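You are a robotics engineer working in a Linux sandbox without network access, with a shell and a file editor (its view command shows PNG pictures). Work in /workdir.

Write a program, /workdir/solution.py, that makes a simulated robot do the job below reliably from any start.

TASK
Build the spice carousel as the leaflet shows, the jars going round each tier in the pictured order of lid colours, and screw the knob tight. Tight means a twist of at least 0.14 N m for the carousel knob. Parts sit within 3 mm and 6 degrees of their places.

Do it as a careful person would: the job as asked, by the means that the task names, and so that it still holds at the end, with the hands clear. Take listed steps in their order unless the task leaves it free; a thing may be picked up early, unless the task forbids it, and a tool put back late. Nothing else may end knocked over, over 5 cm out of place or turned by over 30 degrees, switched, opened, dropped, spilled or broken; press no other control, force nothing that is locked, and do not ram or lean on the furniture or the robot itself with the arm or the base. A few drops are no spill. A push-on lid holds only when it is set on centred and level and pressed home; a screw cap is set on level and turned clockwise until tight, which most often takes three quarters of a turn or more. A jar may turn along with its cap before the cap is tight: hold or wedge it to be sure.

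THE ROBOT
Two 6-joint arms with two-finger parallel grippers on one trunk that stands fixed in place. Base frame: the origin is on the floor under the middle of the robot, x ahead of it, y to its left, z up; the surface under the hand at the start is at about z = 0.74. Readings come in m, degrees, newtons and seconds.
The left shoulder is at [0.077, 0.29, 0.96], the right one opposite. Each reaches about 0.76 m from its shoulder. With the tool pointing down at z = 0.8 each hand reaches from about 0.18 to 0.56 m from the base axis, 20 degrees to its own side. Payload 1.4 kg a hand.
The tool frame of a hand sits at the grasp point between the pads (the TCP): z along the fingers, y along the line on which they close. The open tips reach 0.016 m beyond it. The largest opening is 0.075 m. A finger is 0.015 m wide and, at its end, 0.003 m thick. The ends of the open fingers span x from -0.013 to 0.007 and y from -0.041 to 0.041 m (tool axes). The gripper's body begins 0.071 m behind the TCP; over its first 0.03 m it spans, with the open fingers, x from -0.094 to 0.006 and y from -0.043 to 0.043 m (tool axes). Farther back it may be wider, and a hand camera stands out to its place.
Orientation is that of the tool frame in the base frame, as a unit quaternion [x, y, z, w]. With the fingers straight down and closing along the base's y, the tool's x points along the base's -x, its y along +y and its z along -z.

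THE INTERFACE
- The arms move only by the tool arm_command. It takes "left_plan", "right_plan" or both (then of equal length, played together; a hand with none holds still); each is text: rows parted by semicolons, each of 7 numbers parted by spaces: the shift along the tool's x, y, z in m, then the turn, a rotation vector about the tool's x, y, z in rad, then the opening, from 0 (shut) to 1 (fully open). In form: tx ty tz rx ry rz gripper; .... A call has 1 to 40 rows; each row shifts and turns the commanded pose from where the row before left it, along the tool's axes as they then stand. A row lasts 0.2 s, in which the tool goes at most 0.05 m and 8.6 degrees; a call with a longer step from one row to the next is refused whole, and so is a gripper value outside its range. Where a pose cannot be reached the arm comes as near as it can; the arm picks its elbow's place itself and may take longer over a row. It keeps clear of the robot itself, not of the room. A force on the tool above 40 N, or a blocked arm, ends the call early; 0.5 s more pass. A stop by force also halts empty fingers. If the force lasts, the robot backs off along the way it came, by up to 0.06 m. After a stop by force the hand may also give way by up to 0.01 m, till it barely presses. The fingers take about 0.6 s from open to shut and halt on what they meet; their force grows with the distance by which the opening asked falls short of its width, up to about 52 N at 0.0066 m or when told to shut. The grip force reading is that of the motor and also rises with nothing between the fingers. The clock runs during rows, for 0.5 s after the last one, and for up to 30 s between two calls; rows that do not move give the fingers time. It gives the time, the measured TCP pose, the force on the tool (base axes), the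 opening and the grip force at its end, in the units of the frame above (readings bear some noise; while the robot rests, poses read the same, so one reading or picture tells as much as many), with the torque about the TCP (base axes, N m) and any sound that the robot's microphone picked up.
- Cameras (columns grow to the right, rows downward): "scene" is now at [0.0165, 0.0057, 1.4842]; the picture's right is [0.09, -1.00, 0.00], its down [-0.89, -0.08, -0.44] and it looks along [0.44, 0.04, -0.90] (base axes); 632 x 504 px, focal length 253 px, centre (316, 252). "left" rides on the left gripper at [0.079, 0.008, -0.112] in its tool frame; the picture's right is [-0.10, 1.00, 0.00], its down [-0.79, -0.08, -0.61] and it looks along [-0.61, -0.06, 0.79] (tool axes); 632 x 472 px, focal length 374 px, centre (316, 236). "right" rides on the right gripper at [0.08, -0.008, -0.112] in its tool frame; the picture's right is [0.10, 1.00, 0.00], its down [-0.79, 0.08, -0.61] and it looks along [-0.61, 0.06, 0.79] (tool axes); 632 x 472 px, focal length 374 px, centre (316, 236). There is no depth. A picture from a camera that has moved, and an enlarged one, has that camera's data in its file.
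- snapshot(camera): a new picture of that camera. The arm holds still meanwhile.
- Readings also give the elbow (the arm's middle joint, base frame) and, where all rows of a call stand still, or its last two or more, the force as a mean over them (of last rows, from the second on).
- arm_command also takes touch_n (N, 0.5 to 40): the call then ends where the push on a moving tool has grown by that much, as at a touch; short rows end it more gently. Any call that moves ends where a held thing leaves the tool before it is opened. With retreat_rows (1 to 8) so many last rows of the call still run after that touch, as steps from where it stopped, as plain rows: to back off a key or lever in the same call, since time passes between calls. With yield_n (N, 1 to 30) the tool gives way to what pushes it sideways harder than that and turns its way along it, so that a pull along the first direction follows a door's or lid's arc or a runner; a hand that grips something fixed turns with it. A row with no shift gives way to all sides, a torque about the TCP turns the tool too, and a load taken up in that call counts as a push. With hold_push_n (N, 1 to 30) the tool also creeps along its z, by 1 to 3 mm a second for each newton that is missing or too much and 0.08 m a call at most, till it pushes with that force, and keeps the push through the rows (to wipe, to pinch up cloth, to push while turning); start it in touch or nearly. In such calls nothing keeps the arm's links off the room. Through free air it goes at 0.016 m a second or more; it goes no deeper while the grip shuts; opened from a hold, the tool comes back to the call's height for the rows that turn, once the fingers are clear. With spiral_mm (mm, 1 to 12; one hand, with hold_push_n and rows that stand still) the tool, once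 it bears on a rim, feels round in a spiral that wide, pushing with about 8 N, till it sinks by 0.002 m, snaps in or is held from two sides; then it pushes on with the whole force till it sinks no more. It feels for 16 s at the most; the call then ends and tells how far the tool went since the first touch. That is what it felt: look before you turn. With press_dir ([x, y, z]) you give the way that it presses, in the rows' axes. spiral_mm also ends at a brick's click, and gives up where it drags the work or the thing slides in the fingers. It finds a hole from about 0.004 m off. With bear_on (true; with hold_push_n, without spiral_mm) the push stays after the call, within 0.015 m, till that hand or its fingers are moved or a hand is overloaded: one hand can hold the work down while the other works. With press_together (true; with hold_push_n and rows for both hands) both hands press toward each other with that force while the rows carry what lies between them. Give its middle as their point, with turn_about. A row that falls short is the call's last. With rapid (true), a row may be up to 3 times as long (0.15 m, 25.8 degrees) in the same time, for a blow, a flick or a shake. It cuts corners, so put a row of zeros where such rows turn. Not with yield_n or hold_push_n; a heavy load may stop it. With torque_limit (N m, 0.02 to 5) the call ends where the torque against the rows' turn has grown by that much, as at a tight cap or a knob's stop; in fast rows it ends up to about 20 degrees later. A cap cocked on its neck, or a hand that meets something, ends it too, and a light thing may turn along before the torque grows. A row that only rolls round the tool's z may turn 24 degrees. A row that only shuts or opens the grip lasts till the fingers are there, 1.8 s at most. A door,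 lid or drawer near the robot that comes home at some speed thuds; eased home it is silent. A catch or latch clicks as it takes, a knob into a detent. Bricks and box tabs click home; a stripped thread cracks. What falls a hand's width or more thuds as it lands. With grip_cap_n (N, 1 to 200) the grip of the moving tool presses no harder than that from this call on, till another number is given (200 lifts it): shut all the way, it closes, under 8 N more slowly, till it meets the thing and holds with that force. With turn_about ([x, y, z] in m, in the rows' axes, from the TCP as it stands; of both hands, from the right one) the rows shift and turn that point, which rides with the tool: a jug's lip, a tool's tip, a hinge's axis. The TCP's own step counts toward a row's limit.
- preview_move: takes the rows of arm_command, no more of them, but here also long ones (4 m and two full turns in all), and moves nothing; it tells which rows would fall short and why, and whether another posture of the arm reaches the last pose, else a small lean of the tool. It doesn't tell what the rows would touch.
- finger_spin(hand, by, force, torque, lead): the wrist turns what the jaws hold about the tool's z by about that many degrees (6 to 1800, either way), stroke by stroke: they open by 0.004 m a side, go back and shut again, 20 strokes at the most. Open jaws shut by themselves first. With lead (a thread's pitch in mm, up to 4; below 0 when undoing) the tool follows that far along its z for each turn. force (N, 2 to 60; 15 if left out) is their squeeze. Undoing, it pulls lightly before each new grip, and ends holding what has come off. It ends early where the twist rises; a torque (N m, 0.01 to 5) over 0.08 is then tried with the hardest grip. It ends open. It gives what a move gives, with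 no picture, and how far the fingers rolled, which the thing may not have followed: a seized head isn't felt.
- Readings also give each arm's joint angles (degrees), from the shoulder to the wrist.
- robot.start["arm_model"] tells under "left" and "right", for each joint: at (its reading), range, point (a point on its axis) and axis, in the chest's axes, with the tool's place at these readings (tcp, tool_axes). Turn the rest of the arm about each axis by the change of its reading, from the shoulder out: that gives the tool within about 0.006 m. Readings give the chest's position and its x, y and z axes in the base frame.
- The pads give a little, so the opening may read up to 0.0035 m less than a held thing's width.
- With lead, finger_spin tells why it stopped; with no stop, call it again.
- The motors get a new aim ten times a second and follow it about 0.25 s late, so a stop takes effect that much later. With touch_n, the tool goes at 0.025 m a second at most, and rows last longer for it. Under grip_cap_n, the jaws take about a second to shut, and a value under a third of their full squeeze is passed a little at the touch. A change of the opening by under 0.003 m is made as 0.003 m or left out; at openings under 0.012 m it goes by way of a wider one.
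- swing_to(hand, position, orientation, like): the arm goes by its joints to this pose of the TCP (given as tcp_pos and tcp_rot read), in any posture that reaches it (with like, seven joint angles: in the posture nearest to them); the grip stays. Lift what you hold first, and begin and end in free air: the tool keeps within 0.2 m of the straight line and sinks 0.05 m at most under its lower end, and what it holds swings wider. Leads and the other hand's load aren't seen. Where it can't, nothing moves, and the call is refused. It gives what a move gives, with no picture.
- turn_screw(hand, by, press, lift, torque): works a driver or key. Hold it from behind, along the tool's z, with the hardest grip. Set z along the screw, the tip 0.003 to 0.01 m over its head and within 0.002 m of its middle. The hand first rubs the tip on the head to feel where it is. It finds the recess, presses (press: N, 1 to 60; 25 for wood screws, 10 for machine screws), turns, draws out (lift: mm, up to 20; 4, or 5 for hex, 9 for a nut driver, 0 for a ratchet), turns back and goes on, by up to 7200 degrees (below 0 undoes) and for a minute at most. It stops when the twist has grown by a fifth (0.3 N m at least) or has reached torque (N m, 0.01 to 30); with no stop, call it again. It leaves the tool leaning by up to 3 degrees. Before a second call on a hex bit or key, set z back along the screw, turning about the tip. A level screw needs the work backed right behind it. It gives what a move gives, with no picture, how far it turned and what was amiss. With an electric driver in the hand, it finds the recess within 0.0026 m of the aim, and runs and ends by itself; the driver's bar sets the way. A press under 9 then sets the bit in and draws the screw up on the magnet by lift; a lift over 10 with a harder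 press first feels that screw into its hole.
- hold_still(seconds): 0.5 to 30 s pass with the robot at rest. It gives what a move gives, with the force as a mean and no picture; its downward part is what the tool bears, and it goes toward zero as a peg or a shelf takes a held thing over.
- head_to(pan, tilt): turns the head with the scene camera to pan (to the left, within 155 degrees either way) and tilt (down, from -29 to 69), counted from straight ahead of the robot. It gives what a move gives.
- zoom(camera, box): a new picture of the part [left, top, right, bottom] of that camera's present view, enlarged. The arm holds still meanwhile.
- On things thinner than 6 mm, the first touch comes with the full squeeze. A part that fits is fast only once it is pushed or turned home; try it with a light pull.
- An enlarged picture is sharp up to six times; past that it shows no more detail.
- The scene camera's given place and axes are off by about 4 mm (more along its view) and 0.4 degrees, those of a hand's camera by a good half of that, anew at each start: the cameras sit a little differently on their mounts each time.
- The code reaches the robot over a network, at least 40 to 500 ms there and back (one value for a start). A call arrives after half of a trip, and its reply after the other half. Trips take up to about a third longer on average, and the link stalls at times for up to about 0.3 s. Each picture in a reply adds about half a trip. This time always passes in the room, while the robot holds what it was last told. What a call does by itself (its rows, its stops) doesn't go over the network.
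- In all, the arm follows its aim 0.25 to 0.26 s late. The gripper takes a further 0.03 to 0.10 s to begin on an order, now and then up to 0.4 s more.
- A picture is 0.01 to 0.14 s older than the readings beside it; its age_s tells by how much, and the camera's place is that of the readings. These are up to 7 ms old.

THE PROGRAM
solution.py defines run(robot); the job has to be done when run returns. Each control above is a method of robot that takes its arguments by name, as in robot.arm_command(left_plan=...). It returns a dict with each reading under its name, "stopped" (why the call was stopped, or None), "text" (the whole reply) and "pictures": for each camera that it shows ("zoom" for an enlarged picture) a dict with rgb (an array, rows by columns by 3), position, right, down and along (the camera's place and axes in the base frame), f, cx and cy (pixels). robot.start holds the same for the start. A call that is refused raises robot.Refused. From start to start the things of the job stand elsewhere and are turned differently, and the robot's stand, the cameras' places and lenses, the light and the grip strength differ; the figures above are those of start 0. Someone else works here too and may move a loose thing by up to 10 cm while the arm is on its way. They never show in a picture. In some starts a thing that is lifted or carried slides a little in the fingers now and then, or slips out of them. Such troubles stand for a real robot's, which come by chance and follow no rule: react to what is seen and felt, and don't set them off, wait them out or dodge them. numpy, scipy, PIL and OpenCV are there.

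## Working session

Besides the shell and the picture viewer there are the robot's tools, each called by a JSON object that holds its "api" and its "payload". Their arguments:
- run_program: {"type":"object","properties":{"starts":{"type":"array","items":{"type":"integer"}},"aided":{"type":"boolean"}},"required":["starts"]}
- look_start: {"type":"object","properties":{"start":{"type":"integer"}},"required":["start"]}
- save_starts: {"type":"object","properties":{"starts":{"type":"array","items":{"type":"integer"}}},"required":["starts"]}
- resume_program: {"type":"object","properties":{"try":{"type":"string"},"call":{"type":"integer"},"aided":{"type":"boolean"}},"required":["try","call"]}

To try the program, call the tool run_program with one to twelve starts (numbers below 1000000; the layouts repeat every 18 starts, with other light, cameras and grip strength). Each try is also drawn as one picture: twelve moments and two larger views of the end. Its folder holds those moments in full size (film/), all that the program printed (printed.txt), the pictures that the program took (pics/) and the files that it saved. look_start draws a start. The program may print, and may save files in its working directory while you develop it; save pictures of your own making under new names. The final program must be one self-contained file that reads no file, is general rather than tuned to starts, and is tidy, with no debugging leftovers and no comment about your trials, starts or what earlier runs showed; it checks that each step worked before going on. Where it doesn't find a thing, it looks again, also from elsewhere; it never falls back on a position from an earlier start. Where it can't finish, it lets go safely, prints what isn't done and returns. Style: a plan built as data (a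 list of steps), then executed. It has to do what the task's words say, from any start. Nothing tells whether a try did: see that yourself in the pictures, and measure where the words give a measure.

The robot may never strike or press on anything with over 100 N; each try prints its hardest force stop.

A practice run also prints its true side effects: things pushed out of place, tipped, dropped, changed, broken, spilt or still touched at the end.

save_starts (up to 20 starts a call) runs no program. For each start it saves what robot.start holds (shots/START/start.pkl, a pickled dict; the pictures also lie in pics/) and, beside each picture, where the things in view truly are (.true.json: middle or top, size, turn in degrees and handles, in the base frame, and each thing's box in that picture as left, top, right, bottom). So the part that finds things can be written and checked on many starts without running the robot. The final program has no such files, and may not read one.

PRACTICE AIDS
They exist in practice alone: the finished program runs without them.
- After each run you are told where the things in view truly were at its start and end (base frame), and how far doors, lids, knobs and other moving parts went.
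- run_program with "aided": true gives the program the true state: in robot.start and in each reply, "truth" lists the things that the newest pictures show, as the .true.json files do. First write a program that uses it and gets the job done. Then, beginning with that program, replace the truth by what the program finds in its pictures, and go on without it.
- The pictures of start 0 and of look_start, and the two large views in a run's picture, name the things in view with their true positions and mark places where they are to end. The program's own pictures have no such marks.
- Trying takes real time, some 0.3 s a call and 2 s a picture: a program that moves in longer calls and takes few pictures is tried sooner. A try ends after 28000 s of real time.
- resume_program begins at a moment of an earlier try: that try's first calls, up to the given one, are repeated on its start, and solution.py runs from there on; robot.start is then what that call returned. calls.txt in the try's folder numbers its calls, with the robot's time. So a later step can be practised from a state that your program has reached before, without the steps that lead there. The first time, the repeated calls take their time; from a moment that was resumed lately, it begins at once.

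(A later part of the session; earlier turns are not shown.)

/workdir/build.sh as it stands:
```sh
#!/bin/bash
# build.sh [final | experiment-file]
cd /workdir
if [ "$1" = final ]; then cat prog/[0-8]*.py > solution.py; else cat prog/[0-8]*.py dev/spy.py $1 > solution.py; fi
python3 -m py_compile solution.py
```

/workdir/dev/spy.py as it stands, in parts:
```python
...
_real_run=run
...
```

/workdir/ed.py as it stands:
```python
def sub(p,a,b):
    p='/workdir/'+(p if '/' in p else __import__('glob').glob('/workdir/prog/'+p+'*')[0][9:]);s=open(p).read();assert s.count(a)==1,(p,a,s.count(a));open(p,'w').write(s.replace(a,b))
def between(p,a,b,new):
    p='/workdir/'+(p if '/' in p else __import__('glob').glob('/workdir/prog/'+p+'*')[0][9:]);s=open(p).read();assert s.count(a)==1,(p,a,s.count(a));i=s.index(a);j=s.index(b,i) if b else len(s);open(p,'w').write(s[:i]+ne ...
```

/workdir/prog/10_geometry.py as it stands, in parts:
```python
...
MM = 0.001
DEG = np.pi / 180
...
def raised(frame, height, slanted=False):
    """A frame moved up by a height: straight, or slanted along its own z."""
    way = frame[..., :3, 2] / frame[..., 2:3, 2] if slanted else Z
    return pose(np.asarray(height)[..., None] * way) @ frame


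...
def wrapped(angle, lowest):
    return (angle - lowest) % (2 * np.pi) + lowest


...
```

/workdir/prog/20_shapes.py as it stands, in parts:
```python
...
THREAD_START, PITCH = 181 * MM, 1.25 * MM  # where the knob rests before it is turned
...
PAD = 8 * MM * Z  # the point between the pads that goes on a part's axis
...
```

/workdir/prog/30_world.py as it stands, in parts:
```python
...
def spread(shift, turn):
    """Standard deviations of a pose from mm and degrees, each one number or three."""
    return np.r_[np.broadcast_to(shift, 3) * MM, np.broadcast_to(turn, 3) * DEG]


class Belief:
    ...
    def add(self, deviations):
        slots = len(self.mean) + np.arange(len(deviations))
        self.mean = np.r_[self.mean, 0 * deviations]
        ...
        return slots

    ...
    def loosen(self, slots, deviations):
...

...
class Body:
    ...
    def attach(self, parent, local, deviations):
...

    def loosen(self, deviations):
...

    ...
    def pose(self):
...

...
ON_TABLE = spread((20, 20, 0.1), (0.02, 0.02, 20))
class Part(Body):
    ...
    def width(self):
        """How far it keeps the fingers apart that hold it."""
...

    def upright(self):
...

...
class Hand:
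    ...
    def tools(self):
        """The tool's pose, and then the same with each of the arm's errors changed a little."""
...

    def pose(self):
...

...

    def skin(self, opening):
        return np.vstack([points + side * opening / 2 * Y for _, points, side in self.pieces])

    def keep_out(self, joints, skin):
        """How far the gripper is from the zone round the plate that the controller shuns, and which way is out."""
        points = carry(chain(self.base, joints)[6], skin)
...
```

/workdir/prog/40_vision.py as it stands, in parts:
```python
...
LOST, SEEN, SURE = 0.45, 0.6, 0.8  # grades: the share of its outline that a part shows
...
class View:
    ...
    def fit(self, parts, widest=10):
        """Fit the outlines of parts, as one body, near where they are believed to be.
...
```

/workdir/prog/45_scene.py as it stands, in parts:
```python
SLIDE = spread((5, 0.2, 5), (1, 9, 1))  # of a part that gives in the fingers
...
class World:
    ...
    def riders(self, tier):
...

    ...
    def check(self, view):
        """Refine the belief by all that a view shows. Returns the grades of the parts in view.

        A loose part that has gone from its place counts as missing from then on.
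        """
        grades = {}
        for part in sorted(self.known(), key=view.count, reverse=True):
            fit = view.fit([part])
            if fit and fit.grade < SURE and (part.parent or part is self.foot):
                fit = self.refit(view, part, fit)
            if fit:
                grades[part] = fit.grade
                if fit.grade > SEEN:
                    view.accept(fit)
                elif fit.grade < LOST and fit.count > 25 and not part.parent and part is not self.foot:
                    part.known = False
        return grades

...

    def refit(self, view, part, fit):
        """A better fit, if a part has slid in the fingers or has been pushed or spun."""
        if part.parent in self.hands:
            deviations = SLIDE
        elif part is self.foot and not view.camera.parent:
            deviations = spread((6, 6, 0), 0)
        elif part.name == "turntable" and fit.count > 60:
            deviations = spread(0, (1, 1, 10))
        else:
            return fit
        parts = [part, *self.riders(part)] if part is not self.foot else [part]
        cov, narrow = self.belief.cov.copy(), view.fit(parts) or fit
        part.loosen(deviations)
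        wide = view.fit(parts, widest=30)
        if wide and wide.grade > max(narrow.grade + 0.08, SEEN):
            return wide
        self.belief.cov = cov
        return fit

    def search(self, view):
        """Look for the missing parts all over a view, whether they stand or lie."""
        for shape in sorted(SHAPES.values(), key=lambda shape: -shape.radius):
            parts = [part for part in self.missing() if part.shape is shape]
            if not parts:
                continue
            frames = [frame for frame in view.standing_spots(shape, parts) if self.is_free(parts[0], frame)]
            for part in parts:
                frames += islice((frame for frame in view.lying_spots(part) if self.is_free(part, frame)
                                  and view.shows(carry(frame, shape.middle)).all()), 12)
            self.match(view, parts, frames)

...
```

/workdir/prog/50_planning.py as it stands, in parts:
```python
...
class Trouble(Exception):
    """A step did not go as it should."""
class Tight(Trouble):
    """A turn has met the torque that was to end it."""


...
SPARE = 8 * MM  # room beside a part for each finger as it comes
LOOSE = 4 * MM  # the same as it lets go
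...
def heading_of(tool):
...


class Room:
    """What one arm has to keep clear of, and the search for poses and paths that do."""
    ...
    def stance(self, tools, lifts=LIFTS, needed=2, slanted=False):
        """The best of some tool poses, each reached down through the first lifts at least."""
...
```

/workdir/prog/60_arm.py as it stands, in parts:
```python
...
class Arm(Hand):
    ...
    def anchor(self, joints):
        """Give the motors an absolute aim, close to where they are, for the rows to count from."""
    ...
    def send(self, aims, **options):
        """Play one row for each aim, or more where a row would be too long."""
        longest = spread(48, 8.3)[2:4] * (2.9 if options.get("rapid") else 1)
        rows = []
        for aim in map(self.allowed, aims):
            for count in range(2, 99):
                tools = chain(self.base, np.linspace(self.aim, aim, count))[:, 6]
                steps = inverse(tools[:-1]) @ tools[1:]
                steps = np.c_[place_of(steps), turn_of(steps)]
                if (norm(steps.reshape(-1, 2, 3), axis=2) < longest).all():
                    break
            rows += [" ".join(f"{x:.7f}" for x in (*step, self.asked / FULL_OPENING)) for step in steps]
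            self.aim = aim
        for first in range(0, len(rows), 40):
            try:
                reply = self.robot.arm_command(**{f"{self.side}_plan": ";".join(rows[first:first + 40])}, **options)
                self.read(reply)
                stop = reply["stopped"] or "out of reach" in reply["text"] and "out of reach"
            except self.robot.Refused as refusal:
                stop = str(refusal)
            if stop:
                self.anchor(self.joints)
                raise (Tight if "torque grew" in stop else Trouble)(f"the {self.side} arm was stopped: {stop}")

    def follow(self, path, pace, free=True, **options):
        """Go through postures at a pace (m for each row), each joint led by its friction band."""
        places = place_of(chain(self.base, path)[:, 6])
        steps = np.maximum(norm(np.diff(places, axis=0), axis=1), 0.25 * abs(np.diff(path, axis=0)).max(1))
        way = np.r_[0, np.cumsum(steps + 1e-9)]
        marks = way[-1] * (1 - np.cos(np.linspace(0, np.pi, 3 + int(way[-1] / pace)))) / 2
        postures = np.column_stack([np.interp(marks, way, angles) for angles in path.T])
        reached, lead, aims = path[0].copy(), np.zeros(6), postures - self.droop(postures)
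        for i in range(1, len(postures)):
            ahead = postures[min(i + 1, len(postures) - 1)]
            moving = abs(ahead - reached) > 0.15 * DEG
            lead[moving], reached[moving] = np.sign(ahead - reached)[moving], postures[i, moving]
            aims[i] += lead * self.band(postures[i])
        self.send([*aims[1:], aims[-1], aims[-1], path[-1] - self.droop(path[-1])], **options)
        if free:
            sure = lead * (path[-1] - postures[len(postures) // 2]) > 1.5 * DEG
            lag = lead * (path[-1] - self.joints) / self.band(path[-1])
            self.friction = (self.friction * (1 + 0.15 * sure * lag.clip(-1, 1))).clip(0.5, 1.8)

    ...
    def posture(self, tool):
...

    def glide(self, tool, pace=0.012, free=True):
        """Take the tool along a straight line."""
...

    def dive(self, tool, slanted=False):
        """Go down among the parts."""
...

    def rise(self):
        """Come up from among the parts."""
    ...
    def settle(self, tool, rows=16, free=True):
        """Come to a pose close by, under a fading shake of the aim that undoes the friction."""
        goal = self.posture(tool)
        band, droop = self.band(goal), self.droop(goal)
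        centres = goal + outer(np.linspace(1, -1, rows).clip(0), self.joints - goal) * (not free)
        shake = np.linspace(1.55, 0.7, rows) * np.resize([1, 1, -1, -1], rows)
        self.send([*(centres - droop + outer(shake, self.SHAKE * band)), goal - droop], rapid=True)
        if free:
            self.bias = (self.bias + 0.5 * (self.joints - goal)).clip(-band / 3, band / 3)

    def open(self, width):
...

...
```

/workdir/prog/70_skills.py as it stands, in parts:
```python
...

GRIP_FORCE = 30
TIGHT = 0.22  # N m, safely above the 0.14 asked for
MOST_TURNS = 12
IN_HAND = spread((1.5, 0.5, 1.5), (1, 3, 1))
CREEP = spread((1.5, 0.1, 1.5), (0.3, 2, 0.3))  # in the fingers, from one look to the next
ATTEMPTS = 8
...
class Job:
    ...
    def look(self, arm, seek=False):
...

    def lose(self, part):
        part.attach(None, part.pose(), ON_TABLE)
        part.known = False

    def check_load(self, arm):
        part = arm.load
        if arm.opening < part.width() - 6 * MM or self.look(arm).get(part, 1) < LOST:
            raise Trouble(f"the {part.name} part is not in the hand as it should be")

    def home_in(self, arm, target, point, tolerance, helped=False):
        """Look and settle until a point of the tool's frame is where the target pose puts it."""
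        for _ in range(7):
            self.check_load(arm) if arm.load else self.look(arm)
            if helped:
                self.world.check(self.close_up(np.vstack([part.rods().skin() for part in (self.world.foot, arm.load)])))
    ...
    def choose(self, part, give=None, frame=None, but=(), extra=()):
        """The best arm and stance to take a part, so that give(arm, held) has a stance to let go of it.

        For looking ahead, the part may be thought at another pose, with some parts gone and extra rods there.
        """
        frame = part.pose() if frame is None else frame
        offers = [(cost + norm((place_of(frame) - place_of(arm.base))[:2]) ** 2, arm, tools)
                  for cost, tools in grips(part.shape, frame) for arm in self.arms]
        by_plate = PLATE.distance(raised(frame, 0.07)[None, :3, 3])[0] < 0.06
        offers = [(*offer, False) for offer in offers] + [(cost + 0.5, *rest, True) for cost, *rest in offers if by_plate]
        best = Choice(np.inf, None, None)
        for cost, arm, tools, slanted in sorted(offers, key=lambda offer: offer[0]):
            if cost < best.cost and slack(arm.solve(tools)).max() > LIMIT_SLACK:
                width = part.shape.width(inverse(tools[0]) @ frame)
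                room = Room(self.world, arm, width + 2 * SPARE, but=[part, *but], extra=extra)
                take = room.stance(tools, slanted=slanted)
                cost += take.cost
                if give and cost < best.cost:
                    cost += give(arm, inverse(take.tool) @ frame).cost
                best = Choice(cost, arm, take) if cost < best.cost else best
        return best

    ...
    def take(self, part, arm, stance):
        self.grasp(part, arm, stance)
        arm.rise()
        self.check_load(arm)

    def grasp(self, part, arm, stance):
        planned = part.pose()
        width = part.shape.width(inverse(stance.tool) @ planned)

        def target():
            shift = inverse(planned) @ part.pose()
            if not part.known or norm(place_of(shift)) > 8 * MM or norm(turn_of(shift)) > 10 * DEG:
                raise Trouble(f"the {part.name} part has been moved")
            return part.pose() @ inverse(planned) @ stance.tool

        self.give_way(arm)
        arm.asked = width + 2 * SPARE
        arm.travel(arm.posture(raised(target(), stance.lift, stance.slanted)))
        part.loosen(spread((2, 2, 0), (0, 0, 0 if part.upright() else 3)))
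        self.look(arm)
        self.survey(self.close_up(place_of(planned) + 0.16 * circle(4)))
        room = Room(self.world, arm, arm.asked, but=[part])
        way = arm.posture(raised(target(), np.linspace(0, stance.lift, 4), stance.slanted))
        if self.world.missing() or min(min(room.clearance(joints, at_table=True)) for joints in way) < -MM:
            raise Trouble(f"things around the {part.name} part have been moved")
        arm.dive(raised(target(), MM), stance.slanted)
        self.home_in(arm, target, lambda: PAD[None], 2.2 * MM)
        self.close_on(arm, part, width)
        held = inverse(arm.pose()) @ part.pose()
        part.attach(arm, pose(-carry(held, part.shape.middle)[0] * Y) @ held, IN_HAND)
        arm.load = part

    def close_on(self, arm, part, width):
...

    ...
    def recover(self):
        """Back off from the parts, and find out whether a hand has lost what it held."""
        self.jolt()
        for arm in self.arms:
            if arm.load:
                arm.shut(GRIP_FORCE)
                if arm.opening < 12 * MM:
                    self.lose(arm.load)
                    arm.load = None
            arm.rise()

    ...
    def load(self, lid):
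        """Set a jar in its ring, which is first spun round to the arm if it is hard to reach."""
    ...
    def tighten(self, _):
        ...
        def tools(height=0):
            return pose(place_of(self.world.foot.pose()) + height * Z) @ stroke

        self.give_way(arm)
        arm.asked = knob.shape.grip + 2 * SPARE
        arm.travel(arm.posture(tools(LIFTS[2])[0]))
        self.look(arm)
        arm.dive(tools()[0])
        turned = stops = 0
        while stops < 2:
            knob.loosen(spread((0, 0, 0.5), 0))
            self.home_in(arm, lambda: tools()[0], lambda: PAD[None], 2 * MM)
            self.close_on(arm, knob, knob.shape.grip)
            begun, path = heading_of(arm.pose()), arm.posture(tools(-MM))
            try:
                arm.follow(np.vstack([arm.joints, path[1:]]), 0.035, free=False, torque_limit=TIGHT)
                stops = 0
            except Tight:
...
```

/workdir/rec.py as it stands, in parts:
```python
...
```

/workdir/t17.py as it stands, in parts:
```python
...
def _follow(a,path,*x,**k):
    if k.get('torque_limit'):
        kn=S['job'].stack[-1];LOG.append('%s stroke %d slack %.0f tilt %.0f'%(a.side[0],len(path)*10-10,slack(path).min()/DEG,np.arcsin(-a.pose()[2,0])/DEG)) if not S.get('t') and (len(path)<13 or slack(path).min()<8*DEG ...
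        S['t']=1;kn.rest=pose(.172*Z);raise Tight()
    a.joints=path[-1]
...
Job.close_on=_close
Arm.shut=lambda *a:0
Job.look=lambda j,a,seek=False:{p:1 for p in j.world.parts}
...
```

```bash
cd /workdir; cat > /tmp/e.py <<'EOF'
from ed import *
# (2) the fingers' closing sweep
sub('30', '''    def skin(self, opening):
        return np.vstack([points + side * opening / 2 * Y for _, points, side in self.pieces])
''', '''    def skin(self, opening):
        """Points on the gripper, with the fingers at one opening or at each of several."""
        return np.vstack([points + shift * Y for _, points, side in self.pieces
                          for shift in np.unique(side * np.asarray(opening) / 2)])
''')
sub('70', '''room = Room(self.world, arm, width + 2 * SPARE, but=[part, *but], extra=extra)''',
          '''room = Room(self.world, arm, (width, width + 2 * SPARE), but=[part, *but], extra=extra)''')
sub('70', '''        room = Room(self.world, arm, arm.asked, but=[part])''', '''        room = Room(self.world, arm, (width, arm.asked), but=[part])''')
# (3)
sub('70', '''        self.grasp(part, arm, stance)
        arm.rise()
        self.check_load(arm)
''', '''        """Lift a part; what comes up wrongly is set back."""
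        self.grasp(part, arm, stance)
        tool = arm.pose()
        arm.rise()
        if not self.holds(arm):
            if arm.opening > EMPTY:
                arm.dive(tool, stance.slanted)
                arm.open(arm.opening + 2 * LOOSE)
            self.lose(part)
            raise Trouble(f"the {part.name} part did not come up as it should")
''')
sub('70', '''    def lose(self, part):
        part.attach(None, part.pose(), ON_TABLE)
        part.known = False

    def check_load(self, arm):
        part = arm.load
        if arm.opening < part.width() - 6 * MM or self.look(arm).get(part, 1) < LOST:
            raise Trouble(f"the {part.name} part is not in the hand as it should be")
''', '''    def lose(self, part):
        if part.parent in self.arms:
            part.parent.load = None
        part.attach(None, part.pose(), ON_TABLE)
        part.known = False

    def holds(self, arm):
        """Whether a hand's opening and its camera tell that the load is where it is believed to be."""
        return arm.opening > arm.load.width() - 6 * MM and self.look(arm).get(arm.load, 1) > LOST

    def check_load(self, arm):
        if not self.holds(arm):
            raise Trouble(f"the {arm.load.name} part is not in the hand as it should be")
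''')
sub('70', '''                if arm.opening < 12 * MM:
                    self.lose(arm.load)
                    arm.load = None
''', '''                if arm.opening < EMPTY:
                    self.lose(arm.load)
''')
sub('70', 'GRIP_FORCE = 30\n', 'GRIP_FORCE = 30\nEMPTY = 12 * MM  # a shut hand that reads less holds nothing\n')
# (4)
sub('60', '''        goal = self.posture(tool)
        band, droop''', '''        if free:
            self.anchor(self.aim)
        goal = self.posture(tool)
        band, droop''')
# (5)
sub('50', '''    """A turn has met the torque that was to end it."""
''', '''    """A turn has met the torque that was to end it; its argument is the clockwise torque that remains."""
''')
sub('60', '''                raise (Tight if "torque grew" in stop else Trouble)(f"the {self.side} arm was stopped: {stop}")
''', '''                if "torque grew" in stop:
                    raise Tight(-reply[f"{self.side}_torque"][2])
                raise Trouble(f"the {self.side} arm was stopped: {stop}")
''')
between('70', '        turned = stops = 0\n', '        arm.rise()\n        knob.loosen', '''        held = 0
        for _ in range(MOST_STROKES):
            knob.loosen(spread((0, 0, 0.5), 0))
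            self.home_in(arm, lambda: tools()[0], lambda: PAD[None], 2 * MM)
            self.close_on(arm, knob, knob.shape.grip)
            begun, path, torque = heading_of(arm.pose()), arm.posture(tools(-MM)), 0
            try:
                arm.follow(np.vstack([arm.joints, path[1:]]), 0.035, free=False, torque_limit=TIGHT)
            except Tight as stop:
                torque = stop.args[0]
            turn = wrapped(begun - heading_of(arm.pose()), -60 * DEG)
            knob.rest = raised(knob.rest, -PITCH * turn / (2 * np.pi))
            arm.open(knob.shape.grip + 2 * SPARE)
            held = 0 if torque < FIRM else 1 if turn > 10 * DEG else held + 1
            if held == 2:
                break
            back = arm.posture(tools()[:1 + abs(path - arm.joints).sum(1).argmin()])
            arm.follow(np.vstack([arm.joints, back[::-1]]), 0.045, free=False)
        else:
            raise Trouble("the knob turns without getting tight")
''')
sub('70', '''TIGHT = 0.22  # N m, safely above the 0.14 asked for
MOST_TURNS = 12
''', '''TIGHT = 0.22  # N m, safely above the 0.14 asked for
FIRM = 0.18  # N m that must remain after such a stop, as the joints' friction can set one off, too
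MOST_STROKES = 90
''')
# (6)
between('45', '    def refit(self, view, part, fit):', '    def search(self, view):', '''    def refit(self, view, part, fit):
        """A better fit, if a part has slid in the fingers or has been pushed or spun."""
        parts = [part]
        if part.parent in self.hands:
            deviations = SLIDE
        elif not part.parent and not view.camera.parent:
            deviations = spread((5, 5, 0), (0, 0, 0 if part is self.foot else 8))
        elif part.name == "turntable" and part.parent and fit.count > 60:
            deviations, parts = spread(0, (1, 1, 10)), [part, *self.riders(part)]
        else:
            return fit
        cov, narrow = self.belief.cov.copy(), view.fit(parts) or fit
        part.loosen(deviations)
        wide = view.fit(parts, widest=30)
        if wide and wide.grade > max(narrow.grade + 0.08, SEEN if part.parent else SURE):
            return wide
        self.belief.cov = cov
        return fit

''')
sub('45', "if fit and fit.grade < SURE and (part.parent or part is self.foot):", "if fit and fit.grade < SURE:")
EOF
python3 /tmp/e.py; ./build.sh; sed -i "s/S\['t'\]=1;kn.rest=pose(.172\*Z);raise Tight()/S['t']=1;kn.rest=pose(.172*Z);raise Tight(1)/" t17.py; sed -i 's/^Arm.shut=lambda \*a:0/Arm.shut=Arm.anchor=lambda *a:0/' t17.py; (timeout 560 python3 t17.py 0 0 1 2 3 4 5 6 7 8 > /tmp/a.txt 2>&1 & timeout 560 python3 t17.py 0 9 10 11 12 13 14 15 16 17 > /tmp/b.txt 2>&1; wait); cut -c1-600 /tmp/a.txt /tmp/b.txt
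```

```text
0 | 0 | 43s | knob [0.354 0.086] 4s: put lying [0.41 0.3 ]
1 | 0 | 46s | knob [ 0.191 -0.225] 7s: put lying [ 0.41 -0.36]
2 | 0 | 34s | carousel  3s: orange r 0.1 t50 h50 l90, put standing [ 0.34 -0.01] | teal [0.612 0.095] 11s: spin 80, purple r 1.5 t60 h-30 l90
3 | 0 | 41s
4 | 0 | 34s | carousel  4s: purple l 0.1 t35 h-30 l90, put standing [0.5  0.23]
5 | 0 | 28s
6 | 0 | 40s
7 | 0 | 58s | blue [ 0.568 -0.156] 14s: spin 80, pink l 1.2 t45 h-50 l90 | teal [0.695 0.247] 15s: spin 80, blue l 1.3 t40 h-100 l30
8 | 0 | 58s | knob  0s: l stroke 80 slack 41 tilt 45 | purple [0.543 0.311] 6s: spin 80, grey r 0.2 t50 h-0 l90 | blue [ 0.319 -0.327] 12s: spin 80, purple l 1.0 t45 h-90 l60 | green [ 0.394 -0.194] 16s: spin 80, blue l 1.3 t45 h-60 l90
9 | 0 | 45s
10 | 0 | 31s
11 | 0 | 42s | carousel  11s: knob l 0.4 t-20 h-73 l90, put standing [0.44 0.36]
12 | 0 | 31s
13 | 0 | 38s | knob  0s: r stroke 80 slack 39 tilt 45
14 | 0 | 41s | carousel  10s: blue r 0.1 t5 h30 l90, put standing [ 0.35 -0.31]
15 | 0 | 33s
16 | 0 | 30s
17 | 0 | 55s | carousel  12s: collar r 0.2 t-10 h40 l90, put standing [ 0.35 -0.26]
```

```bash
cd /workdir; grep -l "held thing left" runs/*/dev.txt | while read f; do grep -n "^#.*held thing left" $f | cut -c1-150 | sed "s|^|$f |"; done; ls runs | wc -l; grep -c "=== state" runs/0{14,15,16,17,22}*/dev.txt | tr '\n' ' '
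```

```text
runs/022_start1/dev.txt 542:#292 696.3s arm_command {'right_plan': 14} F[-0.8, 1.1, -1.6] T[0.03, -0.07, -0.08] w0.0 g0 {'stopped': 'stopped in row 6 (right hand): the held t
runs/024_start65/dev.txt 657:#375 681.6s arm_command {'right_plan': 12} F[0.6, 0.9, 0.6] T[0.02, -0.02, 0.02] w35.7 g0 {'stopped': 'stopped in row 12 (left hand): the held thi
runs/024_start66/dev.txt 587:#319 729.3s arm_command {'right_plan': 12} F[0.3, -0.5, -1.6] T[-0.02, -0.04, 0.0] w0.0 g0 {'stopped': 'stopped in row 7 (right hand): the held th
runs/024_start66/dev.txt 1013:#569 1468.6s arm_command {'right_plan': 12} F[-0.5, -0.8, -2.9] T[0.01, -0.08, 0.04] w14.1 g0 {'stopped': 'stopped in row 10 (right hand): the he
runs/024_start67/dev.txt 161:#94 174.1s arm_command {'left_plan': 14} F[-1.6, 0.0, -2.3] T[0.04, -0.07, 0.02] w10.3 g0 {'stopped': 'stopped in row 7 (left hand): the held thin
55
runs/014_start0/dev.txt:0 runs/015_start1/dev.txt:1 runs/015_start11/dev.txt:1 runs/015_start12/dev.txt:0 runs/015_start2/dev.txt:1 runs/015_start6/dev.txt:1 runs/015_start9/dev.txt:1 runs/016_start10/dev.txt:1 runs/016_start12/dev.txt:1 runs/016_start13/dev.txt:1 runs/016_start14/dev.txt:1 runs/016_start15/dev.txt:1 runs/016_start16/dev.txt:1 runs/016_start17/dev.txt:1 runs/016_start3/dev.txt:1 runs/016_start4/dev.txt:1 runs/016_start5/dev.txt:1 runs/016_start8/dev.txt:1 runs/017_start0/dev.txt:12 runs/017_start3/dev.txt:12 runs/017_start5/dev.txt:12 runs/022_start1/dev.txt:22 runs/022_start13/dev.txt:22 runs/022_start4/dev.txt:22 
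```

```bash
cd /workdir; cat > dev/x9.py <<'EOF'
def experiment(robot):
    R=np.random.default_rng(int(abs(robot.start['left_tcp_pos'][0])*1e4)+int(abs(robot.start['right_tcp_pos'][1])*1e4))
    plain=Job.take;done=set()
    def take(job,part,arm,stance):
        if part in done or R.random()>.22: return plain(job,part,arm,stance)
        done.add(part);job.grasp(part,arm,stance)
        h=min(R.uniform(.04,.08),stance.lift);tool=raised(arm.pose(),h,stance.slanted)
        arm.glide(tool)
        if part.name!='turntable' and part.upright() and R.random()<.7:
            try: arm.glide(tool@pose(turn=R.choice([-1,1])*22*DEG*Y))
            except Trouble: pass
        arm.open(part.width()+14*MM)
        raise Trouble('FORCED DROP of %s from %.0f mm'%(part.name,h/MM))
    Job.take=take
    _real_run(robot)
EOF
./build.sh dev/x9.py
```

```text
(no output)
```

{"api": "run_program", "payload": {"starts": [72,73,74,75,76,77,79,83,86,87], "aided": true}}

```text
start 72: the program ran to its end; ended at 997 s after 447 calls; force stops 0; side effects: none; picture: runs/025_start72/film.png
truly, at the start (base frame, m): carousel foot middle [0.38, -0.02, 0.834], turned -90.0 degrees; jar turntable middle [0.374, 0.418, 0.76], turned 56.0 degrees; brass collar middle [0.242, 0.02, 0.746], turned 66.0 degrees; jar turntable middle [0.371, -0.383, 0.76], turned -89.0 degrees; brass collar middle [0.329, -0.216, 0.746], turned -115.0 degrees; spacer tube middle [0.307, -0.131, 0.765], turned 77.0 degrees; chili jar middle [0.462, 0.107, 0.774], turned -83.0 degrees; paprika jar middle [0.402, -0.195, 0.774], turned -13.0 degrees; turmeric jar middle [0.203, 0.199, 0.774], turned -167.0 degrees; cumin jar middle [0.252, -0.238, 0.774], turned 90.0 degrees; pepper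 jar middle [0.549, -0.243, 0.774], turned 37.0 degrees; garlic jar middle [0.387, 0.234, 0.774], turned -83.0 degrees; oregano jar middle [0.5, -0.166, 0.774], turned 14.0 degrees; mint jar middle [0.528, 0.042, 0.774], turned -103.0 degrees; thyme jar middle [0.542, -0.022, 0.774], turned -164.0 degrees; sumac jar middle [0.308, 0.185, 0.774], turned 95.0 degrees
truly, at the end (base frame, m): carousel foot middle [0.38, -0.02, 0.834], turned -90.0 degrees; jar turntable middle [0.379, -0.02, 0.88], turned 9.0 degrees; jar turntable middle [0.379, -0.02, 0.79], turned -35.0 degrees; brass collar middle [0.38, -0.02, 0.906], turned -106.0 degrees; chili jar middle [0.356, 0.031, 0.809], turned -129.0 degrees; paprika jar middle [0.322, -0.014, 0.809], turned 107.0 degrees; turmeric jar middle [0.347, -0.068, 0.809], turned 32.0 degrees; oregano jar middle [0.5, -0.166, 0.774], turned 14.0 degrees; mint jar middle [0.543, 0.059, 0.774], turned -98.0 degrees; thyme jar middle [0.542, -0.022, 0.774], turned -164.0 degrees; sumac jar middle [0.308, 0.185, 0.774], turned 95.0 degrees; ginger jar middle [0.395, 0.169, 0.774], turned -151.0 degrees; sage jar middle [0.251, 0.088, 0.774], turned -166.0 degrees; carousel knob middle [0.483, -0.033, 0.755], turned -159.0 degrees
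thread turntable: FORCED DROP of turntable from 55 mm
thread knob: FORCED DROP of knob from 43 mm
tighten knob: the fingers did not close on the knob part
tighten knob: the fingers did not close on the knob part
tighten knob: the fingers did not close on the knob part
tighten knob: the fingers did not close on the knob part
tighten knob: the fingers did not close on the knob part
tighten knob: the fingers did not close on the knob part
tighten knob: the fingers did not close on the knob part
tighten knob: the fingers did not close on the knob part
Giving up: 8 attempts failed
Not done: tighten knob; load grey; load pink; load purple; load blue; load teal; load green; inspect upper tier
calls 447 t 997.0 cpu 94

start 73: the program ran to its end; ended at 1869 s after 860 calls; force stops 0; side effects: none; picture: runs/025_start73/film.png
truly, at the start (base frame, m): carousel foot middle [0.348, -0.006, 0.834], turned -93.0 degrees; jar turntable middle [0.468, 0.435, 0.76], turned -74.0 degrees; brass collar middle [0.268, 0.201, 0.746], turned -71.0 degrees; jar turntable middle [0.394, -0.387, 0.76], turned -69.0 degrees; brass collar middle [0.266, 0.13, 0.746], turned -100.0 degrees; spacer tube middle [0.358, 0.169, 0.765], turned 48.0 degrees; chili jar middle [0.195, 0.031, 0.774], turned -75.0 degrees; paprika jar middle [0.487, -0.053, 0.774], turned 133.0 degrees; turmeric jar middle [0.518, 0.111, 0.774], turned 148.0 degrees; cumin jar middle [0.392, -0.128, 0.774], turned 96.0 degrees; pepper jar middle [0.211, -0.061, 0.774], turned -158.0 degrees; garlic jar middle [0.223, 0.271, 0.774], turned 21.0 degrees; oregano jar middle [0.296, -0.146, 0.774], turned -93.0 degrees; mint jar middle [0.366, 0.252, 0.774], turned -8.0 degrees; thyme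 jar middle [0.301, -0.225, 0.774], turned -7.0 degrees; sumac jar middle [0.296, 0.413, 0.774], turned -140.0 degrees
truly, at the end (base frame, m): jar turntable middle [0.348, -0.007, 0.88], turned -120.0 degrees; brass collar middle [0.348, -0.007, 0.906], turned -62.0 degrees; jar turntable middle [0.348, -0.007, 0.79], turned -12.0 degrees; chili jar middle [0.293, -0.026, 0.809], turned 135.0 degrees; paprika jar middle [0.337, -0.062, 0.809], turned 93.0 degrees; garlic jar middle [0.305, 0.031, 0.809], turned -153.0 degrees; oregano jar middle [0.349, -0.063, 0.899], turned -100.0 degrees; mint jar middle [0.398, -0.036, 0.899], turned -47.0 degrees; thyme jar middle [0.399, 0.023, 0.899], turned -48.0 degrees; sumac jar middle [0.349, 0.051, 0.899], turned -130.0 degrees; ginger jar middle [0.3, 0.021, 0.899], turned -24.0 degrees; sage jar middle [0.3, -0.035, 0.899], turned 22.0 degrees; carousel knob middle [0.348, -0.006, 0.942], turned 146.0 degrees
load red: FORCED DROP of red from 77 mm
thread turntable: FORCED DROP of turntable from 50 mm
thread knob: FORCED DROP of knob from 51 mm
load grey: FORCED DROP of grey from 41 mm
load grey: the grey part has been moved
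load purple: FORCED DROP of purple from 77 mm
The carousel is built and its knob is tight.
calls 860 t 1864.7 cpu 150

start 74: the program ran to its end; ended at 1366 s after 677 calls; force stops 0; side effects: none; picture: runs/025_start74/film.png
truly, at the start (base frame, m): carousel foot middle [0.514, -0.059, 0.834], turned -92.0 degrees; jar turntable middle [0.651, 0.358, 0.76], turned -13.0 degrees; brass collar middle [0.406, -0.31, 0.746], turned 32.0 degrees; jar turntable middle [0.632, -0.516, 0.76], turned 55.0 degrees; brass collar middle [0.383, -0.078, 0.746], turned 76.0 degrees; spacer tube middle [0.523, -0.185, 0.765], turned -114.0 degrees; chili jar middle [0.692, 0.194, 0.774], turned 152.0 degrees; paprika jar middle [0.644, -0.039, 0.774], turned 26.0 degrees; turmeric jar middle [0.337, 0.09, 0.774], turned 30.0 degrees; cumin jar middle [0.536, -0.25, 0.774], turned 160.0 degrees; pepper jar middle [0.661, -0.165, 0.774], turned -48.0 degrees; garlic jar middle [0.458, 0.203, 0.774], turned -99.0 degrees; oregano jar middle [0.494, -0.332, 0.774], turned -105.0 degrees; mint jar middle [0.612, 0.096, 0.774], turned -49.0 degrees; thyme jar middle [0.415, -0.435, 0.774], turned 50.0 degrees; sumac jar middle [0.445, 0.091, 0.774], turned -126.0 degrees
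truly, at the end (base frame, m): carousel foot middle [0.514, -0.059, 0.834], turned -92.0 degrees; jar turntable middle [0.514, -0.059, 0.79], turned -57.0 degrees; brass collar middle [0.514, -0.059, 0.906], turned 62.0 degrees; jar turntable middle [0.514, -0.059, 0.88], turned 60.0 degrees; chili jar middle [0.511, -0.002, 0.809], turned 73.0 degrees; paprika jar middle [0.464, -0.033, 0.809], turned 46.0 degrees; turmeric jar middle [0.467, -0.089, 0.809], turned 60.0 degrees; cumin jar middle [0.517, -0.116, 0.809], turned -169.0 degrees; oregano jar middle [0.513, -0.116, 0.899], turned -34.0 degrees; mint jar middle [0.564, -0.088, 0.899], turned 21.0 degrees; thyme jar middle [0.565, -0.03, 0.899], turned 101.0 degrees; sumac jar middle [0.515, -0.003, 0.899], turned -166.0 degrees; ginger jar middle [0.466, -0.031, 0.899], turned 62.0 degrees; sage jar middle [0.466, -0.087, 0.899], turned 72.0 degrees; carousel knob middle [0.514, -0.059, 0.942], turned 176.0 degrees
thread turntable: FORCED DROP of turntable from 52 mm
The carousel is built and its knob is tight.
calls 677 t 1363.7 cpu 102

start 75: the program ran to its end; ended at 631 s after 291 calls; force stops 0; side effects: none; picture: runs/025_start75/film.png
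truly, at the start (base frame, m): carousel foot middle [0.416, -0.057, 0.834], turned -90.0 degrees; jar turntable middle [0.514, 0.294, 0.76], turned -14.0 degrees; brass collar middle [0.298, -0.117, 0.746], turned 46.0 degrees; jar turntable middle [0.458, -0.449, 0.76], turned 0.0 degrees; brass collar middle [0.229, 0.017, 0.746], turned -22.0 degrees; spacer tube middle [0.394, 0.061, 0.765], turned 110.0 degrees; chili jar middle [0.451, 0.086, 0.774], turned -69.0 degrees; paprika jar middle [0.501, -0.192, 0.774], turned 94.0 degrees; turmeric jar middle [0.238, 0.095, 0.774], turned -32.0 degrees; cumin jar middle [0.292, -0.411, 0.774], turned -45.0 degrees; pepper jar middle [0.489, -0.281, 0.774], turned -174.0 degrees; garlic jar middle [0.35, 0.139, 0.774], turned 168.0 degrees; oregano jar middle [0.35, -0.323, 0.774], turned -88.0 degrees; mint jar middle [0.573, 0.027, 0.774], turned 89.0 degrees; thyme jar middle [0.556, -0.085, 0.774], turned -13.0 degrees; sumac jar middle [0.385, -0.184, 0.774], turned -85.0 degrees
truly, at the end (base frame, m): carousel foot middle [0.416, -0.057, 0.834], turned -90.0 degrees; jar turntable middle [0.416, -0.057, 0.79], turned -58.0 degrees; jar turntable middle [0.458, -0.449, 0.76], turned 0.0 degrees; brass collar middle [0.229, 0.017, 0.746], turned -22.0 degrees; spacer tube middle [0.459, 0.052, 0.751], turned 75.0 degrees; chili jar middle [0.414, -0.001, 0.809], turned -169.0 degrees; paprika jar middle [0.365, -0.031, 0.809], turned -157.0 degrees; turmeric jar middle [0.369, -0.088, 0.809], turned -171.0 degrees; cumin jar middle [0.419, -0.114, 0.809], turned 77.0 degrees; pepper jar middle [0.467, -0.083, 0.809], turned 127.0 degrees; garlic jar middle [0.465, -0.027, 0.809], turned 132.0 degrees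; oregano jar middle [0.35, -0.323, 0.774], turned -88.0 degrees; mint jar middle [0.573, 0.027, 0.774], turned 89.0 degrees; thyme jar middle [0.556, -0.085, 0.774], turned -13.0 degrees; sumac jar middle [0.385, -0.184, 0.774], turned -85.0 degrees; ginger jar middle [0.296, 0.019, 0.774], turned -163.0 degrees
load yellow: FORCED DROP of yellow from 68 mm
load red: FORCED DROP of red from 68 mm
thread spacer: FORCED DROP of spacer from 47 mm
thread spacer: there is no grip on the spacer part
thread spacer: there is no grip on the spacer part
thread spacer: there is no grip on the spacer part
thread spacer: there is no grip on the spacer part
thread spacer: there is no grip on the spacer part
thread spacer: there is no grip on the spacer part
thread spacer: there is no grip on the spacer part
Giving up: 8 attempts failed
Not done: thread spacer; thread turntable; thread collar; thread knob; tighten knob; load grey; load pink; load purple; load blue; load teal; load green; inspect upper tier
calls 291 t 631.2 cpu 119

start 76: the program ran to its end; ended at 1634 s after 714 calls; force stops 0; side effects: none; picture: runs/025_start76/film.png
truly, at the start (base frame, m): carousel foot middle [0.43, -0.02, 0.834], turned -90.0 degrees; jar turntable middle [0.438, 0.395, 0.76], turned -72.0 degrees; brass collar middle [0.401, 0.166, 0.746], turned -120.0 degrees; jar turntable middle [0.465, -0.432, 0.76], turned 26.0 degrees; brass collar middle [0.325, -0.198, 0.746], turned -50.0 degrees; spacer tube middle [0.326, -0.079, 0.765], turned -2.0 degrees; chili jar middle [0.28, 0.203, 0.774], turned -103.0 degrees; paprika jar middle [0.563, -0.168, 0.774], turned -149.0 degrees; turmeric jar middle [0.396, 0.236, 0.774], turned -172.0 degrees; cumin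 jar middle [0.292, 0.132, 0.774], turned 94.0 degrees; pepper jar middle [0.575, -0.265, 0.774], turned 13.0 degrees; garlic jar middle [0.285, 0.303, 0.774], turned 157.0 degrees; oregano jar middle [0.45, -0.189, 0.774], turned -72.0 degrees; mint jar middle [0.637, 0.226, 0.774], turned 77.0 degrees; thyme jar middle [0.567, -0.088, 0.774], turned -145.0 degrees; sumac jar middle [0.572, -0.01, 0.774], turned -147.0 degrees
truly, at the end (base frame, m): carousel foot middle [0.43, -0.02, 0.834], turned -90.0 degrees; jar turntable middle [0.431, -0.02, 0.88], turned -123.0 degrees; brass collar middle [0.431, -0.02, 0.906], turned -115.0 degrees; jar turntable middle [0.431, -0.02, 0.79], turned 76.0 degrees; cumin jar middle [0.416, 0.035, 0.809], turned -147.0 degrees; pepper jar middle [0.375, -0.005, 0.809], turned -38.0 degrees; garlic jar middle [0.392, -0.061, 0.809], turned -132.0 degrees; oregano jar middle [0.428, -0.076, 0.899], turned -2.0 degrees; mint jar middle [0.479, -0.052, 0.899], turned 58.0 degrees; thyme jar middle [0.483, 0.006, 0.899], turned -166.0 degrees; sumac jar middle [0.434, 0.036, 0.899], turned -157.0 degrees; ginger jar middle [0.383, 0.01, 0.899], turned -178.0 degrees; sage jar middle [0.381, -0.046, 0.899], turned -37.0 degrees; carousel knob middle [0.43, -0.02, 0.942], turned 141.0 degrees
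thread collar: the fingers did not close on the collar part
thread collar: the collar part has been moved
thread turntable: FORCED DROP of turntable from 60 mm
thread knob: FORCED DROP of knob from 49 mm
load purple: FORCED DROP of purple from 66 mm
The carousel is built and its knob is tight.
calls 714 t 1629.3 cpu 128

start 77: the program ran to its end; ended at 1512 s after 746 calls; force stops 0; side effects: none; picture: runs/025_start77/film.png
truly, at the start (base frame, m): carousel foot middle [0.416, 0.042, 0.834], turned -94.0 degrees; jar turntable middle [0.43, 0.39, 0.76], turned -90.0 degrees; brass collar middle [0.269, 0.121, 0.746], turned -101.0 degrees; jar turntable middle [0.398, -0.421, 0.76], turned 146.0 degrees; brass collar middle [0.376, 0.177, 0.746], turned 70.0 degrees; spacer tube middle [0.27, 0.302, 0.765], turned -108.0 degrees; chili jar middle [0.294, 0.387, 0.774], turned -166.0 degrees; paprika jar middle [0.521, -0.116, 0.774], turned -142.0 degrees; turmeric jar middle [0.416, -0.11, 0.774], turned -176.0 degrees; cumin jar middle [0.511, -0.199, 0.774], turned 129.0 degrees; pepper jar middle [0.578, -0.308, 0.774], turned 95.0 degrees; garlic jar middle [0.588, 0.237, 0.774], turned 60.0 degrees; oregano jar middle [0.259, -0.214, 0.774], turned -27.0 degrees; mint jar middle [0.453, 0.206, 0.774], turned -1.0 degrees; thyme jar middle [0.261, 0.047, 0.774], turned -10.0 degrees; sumac jar middle [0.286, 0.244, 0.774], turned -11.0 degrees
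truly, at the end (base frame, m): jar turntable middle [0.416, 0.042, 0.79], turned -176.0 degrees; brass collar middle [0.417, 0.042, 0.906], turned -42.0 degrees; jar turntable middle [0.417, 0.042, 0.88], turned -161.0 degrees; chili jar middle [0.366, 0.066, 0.809], turned 114.0 degrees; paprika jar middle [0.37, 0.011, 0.809], turned 178.0 degrees; turmeric jar middle [0.42, -0.014, 0.809], turned -156.0 degrees; oregano jar middle [0.436, -0.013, 0.899], turned -177.0 degrees; mint jar middle [0.474, 0.031, 0.899], turned -23.0 degrees; thyme jar middle [0.454, 0.087, 0.899], turned 102.0 degrees; sumac jar middle [0.398, 0.095, 0.899], turned -53.0 degrees; ginger jar middle [0.361, 0.052, 0.899], turned -128.0 degrees; sage jar middle [0.38, 0.0, 0.899], turned -59.0 degrees; carousel knob middle [0.416, 0.042, 0.942], turned -150.0 degrees
load brown: the brown part has been moved
thread turntable: FORCED DROP of turntable from 56 mm
load grey: FORCED DROP of grey from 76 mm
load purple: FORCED DROP of purple from 57 mm
load green: FORCED DROP of green from 57 mm
The carousel is built and its knob is tight.
calls 746 t 1509.0 cpu 118

start 79: the program ran to its end; ended at 1552 s after 732 calls; force stops 0; side effects: none; picture: runs/025_start79/film.png
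truly, at the start (base frame, m): carousel foot middle [0.48, 0.03, 0.834], turned -90.0 degrees; jar turntable middle [0.499, 0.446, 0.76], turned 92.0 degrees; brass collar middle [0.563, 0.198, 0.746], turned 49.0 degrees; jar turntable middle [0.526, -0.362, 0.76], turned 79.0 degrees; brass collar middle [0.404, 0.152, 0.746], turned -171.0 degrees; spacer tube middle [0.344, 0.272, 0.765], turned -142.0 degrees; chili jar middle [0.439, 0.28, 0.774], turned -4.0 degrees; paprika jar middle [0.451, -0.189, 0.774], turned -111.0 degrees; turmeric jar middle [0.426, 0.217, 0.774], turned -169.0 degrees; cumin jar middle [0.607, -0.051, 0.774], turned 1.0 degrees; pepper jar middle [0.328, -0.1, 0.774], turned 32.0 degrees; garlic jar middle [0.493, 0.166, 0.774], turned -7.0 degrees; oregano jar middle [0.291, -0.251, 0.774], turned -61.0 degrees; mint jar middle [0.689, 0.249, 0.774], turned 59.0 degrees; thyme jar middle [0.564, -0.153, 0.774], turned -157.0 degrees; sumac jar middle [0.321, 0.152, 0.774], turned 81.0 degrees
truly, at the end (base frame, m): carousel foot middle [0.48, 0.03, 0.834], turned -90.0 degrees; jar turntable middle [0.48, 0.03, 0.88], turned 115.0 degrees; brass collar middle [0.48, 0.03, 0.906], turned 78.0 degrees; jar turntable middle [0.481, 0.03, 0.79], turned 133.0 degrees; chili jar middle [0.426, 0.047, 0.809], turned -40.0 degrees; paprika jar middle [0.44, -0.009, 0.809], turned -130.0 degrees; garlic jar middle [0.468, 0.084, 0.809], turned -43.0 degrees; oregano jar middle [0.527, -0.002, 0.899], turned -52.0 degrees; mint jar middle [0.533, 0.054, 0.899], turned -20.0 degrees; thyme jar middle [0.485, 0.088, 0.899], turned 121.0 degrees; sumac jar middle [0.434, 0.063, 0.899], turned 157.0 degrees; ginger jar middle [0.43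, 0.006, 0.899], turned 104.0 degrees; sage jar middle [0.476, -0.025, 0.899], turned -85.0 degrees; carousel knob middle [0.48, 0.03, 0.942], turned 130.0 degrees
load red: FORCED DROP of red from 48 mm
thread collar: FORCED DROP of collar from 59 mm
load purple: FORCED DROP of purple from 56 mm
load blue: FORCED DROP of blue from 60 mm
The carousel is built and its knob is tight.
calls 732 t 1549.2 cpu 131

start 83: the program ran to its end; ended at 1446 s after 732 calls; force stops 0; side effects: none; picture: runs/025_start83/film.png
truly, at the start (base frame, m): carousel foot middle [0.382, 0.049, 0.834], turned -96.0 degrees; jar turntable middle [0.332, 0.496, 0.76], turned 22.0 degrees; brass collar middle [0.22, 0.144, 0.746], turned -33.0 degrees; jar turntable middle [0.358, -0.428, 0.76], turned -84.0 degrees; brass collar middle [0.359, 0.178, 0.746], turned 58.0 degrees; spacer tube middle [0.193, 0.094, 0.765], turned -66.0 degrees; chili jar middle [0.588, 0.223, 0.774], turned -171.0 degrees; paprika jar middle [0.502, 0.131, 0.774], turned 176.0 degrees; turmeric jar middle [0.339, 0.254, 0.774], turned -159.0 degrees; cumin jar middle [0.352, -0.226, 0.774], turned -2.0 degrees; pepper jar middle [0.442, -0.246, 0.774], turned 123.0 degrees; garlic jar middle [0.486, 0.232, 0.774], turned 125.0 degrees; oregano jar middle [0.442, -0.156, 0.774], turned 87.0 degrees; mint jar middle [0.364, -0.125, 0.774], turned 178.0 degrees; thyme jar middle [0.28, -0.085, 0.774], turned 157.0 degrees; sumac jar middle [0.284, 0.189, 0.774], turned -77.0 degrees
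truly, at the end (base frame, m): jar turntable middle [0.382, 0.049, 0.79], turned -62.0 degrees; brass collar middle [0.382, 0.049, 0.906], turned -69.0 degrees; jar turntable middle [0.382, 0.049, 0.88], turned -10.0 degrees; turmeric jar middle [0.334, 0.079, 0.809], turned -150.0 degrees; cumin jar middle [0.331, 0.024, 0.809], turned 147.0 degrees; pepper jar middle [0.379, -0.008, 0.809], turned 95.0 degrees; oregano jar middle [0.426, 0.013, 0.899], turned 158.0 degrees; mint jar middle [0.436, 0.068, 0.899], turned -140.0 degrees; thyme jar middle [0.393, 0.106, 0.899], turned -92.0 degrees; sumac jar middle [0.34, 0.085, 0.899], turned -85.0 degrees; ginger jar middle [0.33, 0.03, 0.899], turned -20.0 degrees; sage jar middle [0.373, -0.007, 0.899], turned -104.0 degrees; carousel knob middle [0.382, 0.049, 0.942], turned 176.0 degrees
load black: FORCED DROP of black from 45 mm
load black: the black part has been moved
load yellow: FORCED DROP of yellow from 45 mm
load red: FORCED DROP of red from 49 mm
load pink: FORCED DROP of pink from 48 mm
The carousel is built and its knob is tight.
calls 732 t 1444.2 cpu 130

start 86: the program ran to its end; ended at 476 s after 247 calls; force stops 0; side effects: none; picture: runs/025_start86/film.png
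truly, at the start (base frame, m): carousel foot middle [0.369, -0.044, 0.834], turned -92.0 degrees; jar turntable middle [0.316, 0.412, 0.76], turned 3.0 degrees; brass collar middle [0.238, 0.155, 0.746], turned 145.0 degrees; jar turntable middle [0.478, -0.405, 0.76], turned -89.0 degrees; brass collar middle [0.304, -0.402, 0.746], turned -67.0 degrees; spacer tube middle [0.313, 0.123, 0.765], turned 132.0 degrees; chili jar middle [0.336, 0.183, 0.774], turned -96.0 degrees; paprika jar middle [0.414, 0.102, 0.774], turned -124.0 degrees; turmeric jar middle [0.491, -0.14, 0.774], turned -127.0 degrees; cumin jar middle [0.497, -0.046, 0.774], turned 23.0 degrees; pepper jar middle [0.455, -0.217, 0.774], turned -19.0 degrees; garlic jar middle [0.215, 0.09, 0.774], turned -172.0 degrees; oregano jar middle [0.301, -0.196, 0.774], turned 109.0 degrees; mint jar middle [0.232, -0.137, 0.774], turned 142.0 degrees; thyme jar middle [0.228, -0.065, 0.774], turned 83.0 degrees; sumac jar middle [0.313, 0.25, 0.774], turned 158.0 degrees
truly, at the end (base frame, m): carousel foot middle [0.369, -0.044, 0.834], turned -92.0 degrees; jar turntable middle [0.316, 0.412, 0.76], turned 3.0 degrees; brass collar middle [0.252, 0.145, 0.753], turned -89.0 degrees; jar turntable middle [0.478, -0.405, 0.76], turned -89.0 degrees; brass collar middle [0.304, -0.402, 0.746], turned -67.0 degrees; spacer tube middle [0.313, 0.123, 0.765], turned 132.0 degrees; chili jar middle [0.336, 0.183, 0.774], turned -96.0 degrees; paprika jar middle [0.414, 0.102, 0.774], turned -124.0 degrees; turmeric jar middle [0.491, -0.14, 0.774], turned -127.0 degrees; cumin jar middle [0.497, -0.046, 0.774], turned 23.0 degrees; pepper jar middle [0.455, -0.217, 0.774], turned -19.0 degrees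; garlic jar middle [0.215, 0.09, 0.774], turned -172.0 degrees; oregano jar middle [0.301, -0.196, 0.774], turned 109.0 degrees; mint jar middle [0.232, -0.137, 0.774], turned 142.0 degrees; thyme jar middle [0.228, -0.065, 0.774], turned 83.0 degrees; sumac jar middle [0.313, 0.25, 0.774], turned 158.0 degrees
thread collar: the right arm was stopped: stopped in row 6 (right hand): the held thing left the tool; the commanded pose is now the measured one
thread collar: not found: collar
thread collar: the collar part has been moved
thread collar: not found: collar
thread collar: the collar part has been moved
thread collar: the collar part has been moved
thread collar: the collar part has been moved
thread collar: not found: collar
Giving up: 8 attempts failed
Not done: thread collar; thread turntable; load white; load black; load brown; load yellow; load orange; load red; inspect lower tier; thread spacer; thread turntable; thread collar; thread knob; tighten knob; load grey; load pink; load purple; load blue; load teal; load green; inspect upper tier
calls 247 t 475.7 cpu 64

start 87: the program ran to its end; ended at 1397 s after 671 calls; force stops 0; side effects: none; picture: runs/025_start87/film.png
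truly, at the start (base frame, m): carousel foot middle [0.429, 0.038, 0.834], turned -87.0 degrees; jar turntable middle [0.479, 0.421, 0.76], turned -12.0 degrees; brass collar middle [0.242, 0.128, 0.746], turned -103.0 degrees; jar turntable middle [0.442, -0.438, 0.76], turned -1.0 degrees; brass collar middle [0.431, 0.221, 0.746], turned -46.0 degrees; spacer tube middle [0.237, -0.192, 0.765], turned -70.0 degrees; chili jar middle [0.25, 0.013, 0.774], turned 47.0 degrees; paprika jar middle [0.283, -0.258, 0.774], turned -61.0 degrees; turmeric jar middle [0.302, 0.127, 0.774], turned -29.0 degrees; cumin jar middle [0.248, -0.134, 0.774], turned -12.0 degrees; pepper jar middle [0.425, -0.126, 0.774], turned -50.0 degrees; garlic jar middle [0.559, 0.075, 0.774], turned -173.0 degrees; oregano jar middle [0.354, -0.086, 0.774], turned -119.0 degrees; mint jar middle [0.553, 0.153, 0.774], turned 25.0 degrees; thyme jar middle [0.503, -0.122, 0.774], turned 102.0 degrees; sumac jar middle [0.292, 0.299, 0.774], turned -23.0 degrees
truly, at the end (base frame, m): jar turntable middle [0.429, 0.038, 0.79], turned -58.0 degrees; brass collar middle [0.43, 0.038, 0.906], turned 16.0 degrees; jar turntable middle [0.43, 0.038, 0.88], turned 81.0 degrees; paprika jar middle [0.378, 0.066, 0.809], turned 59.0 degrees; turmeric jar middle [0.381, 0.008, 0.809], turned 30.0 degrees; cumin jar middle [0.431, -0.018, 0.809], turned -32.0 degrees; oregano jar middle [0.451, -0.014, 0.899], turned -119.0 degrees; mint jar middle [0.487, 0.029, 0.899], turned 36.0 degrees; thyme jar middle [0.466, 0.083, 0.899], turned 122.0 degrees; sumac jar middle [0.41, 0.09, 0.899], turned -63.0 degrees; ginger jar middle [0.375, 0.047, 0.899], turned -23.0 degrees; sage jar middle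 [0.395, -0.005, 0.899], turned -98.0 degrees; carousel knob middle [0.429, 0.038, 0.942], turned -169.0 degrees
load yellow: FORCED DROP of yellow from 79 mm
load orange: FORCED DROP of orange from 44 mm
thread turntable: FORCED DROP of turntable from 47 mm
thread collar: FORCED DROP of collar from 68 mm
The carousel is built and its knob is tight.
calls 671 t 1394.6 cpu 115
```

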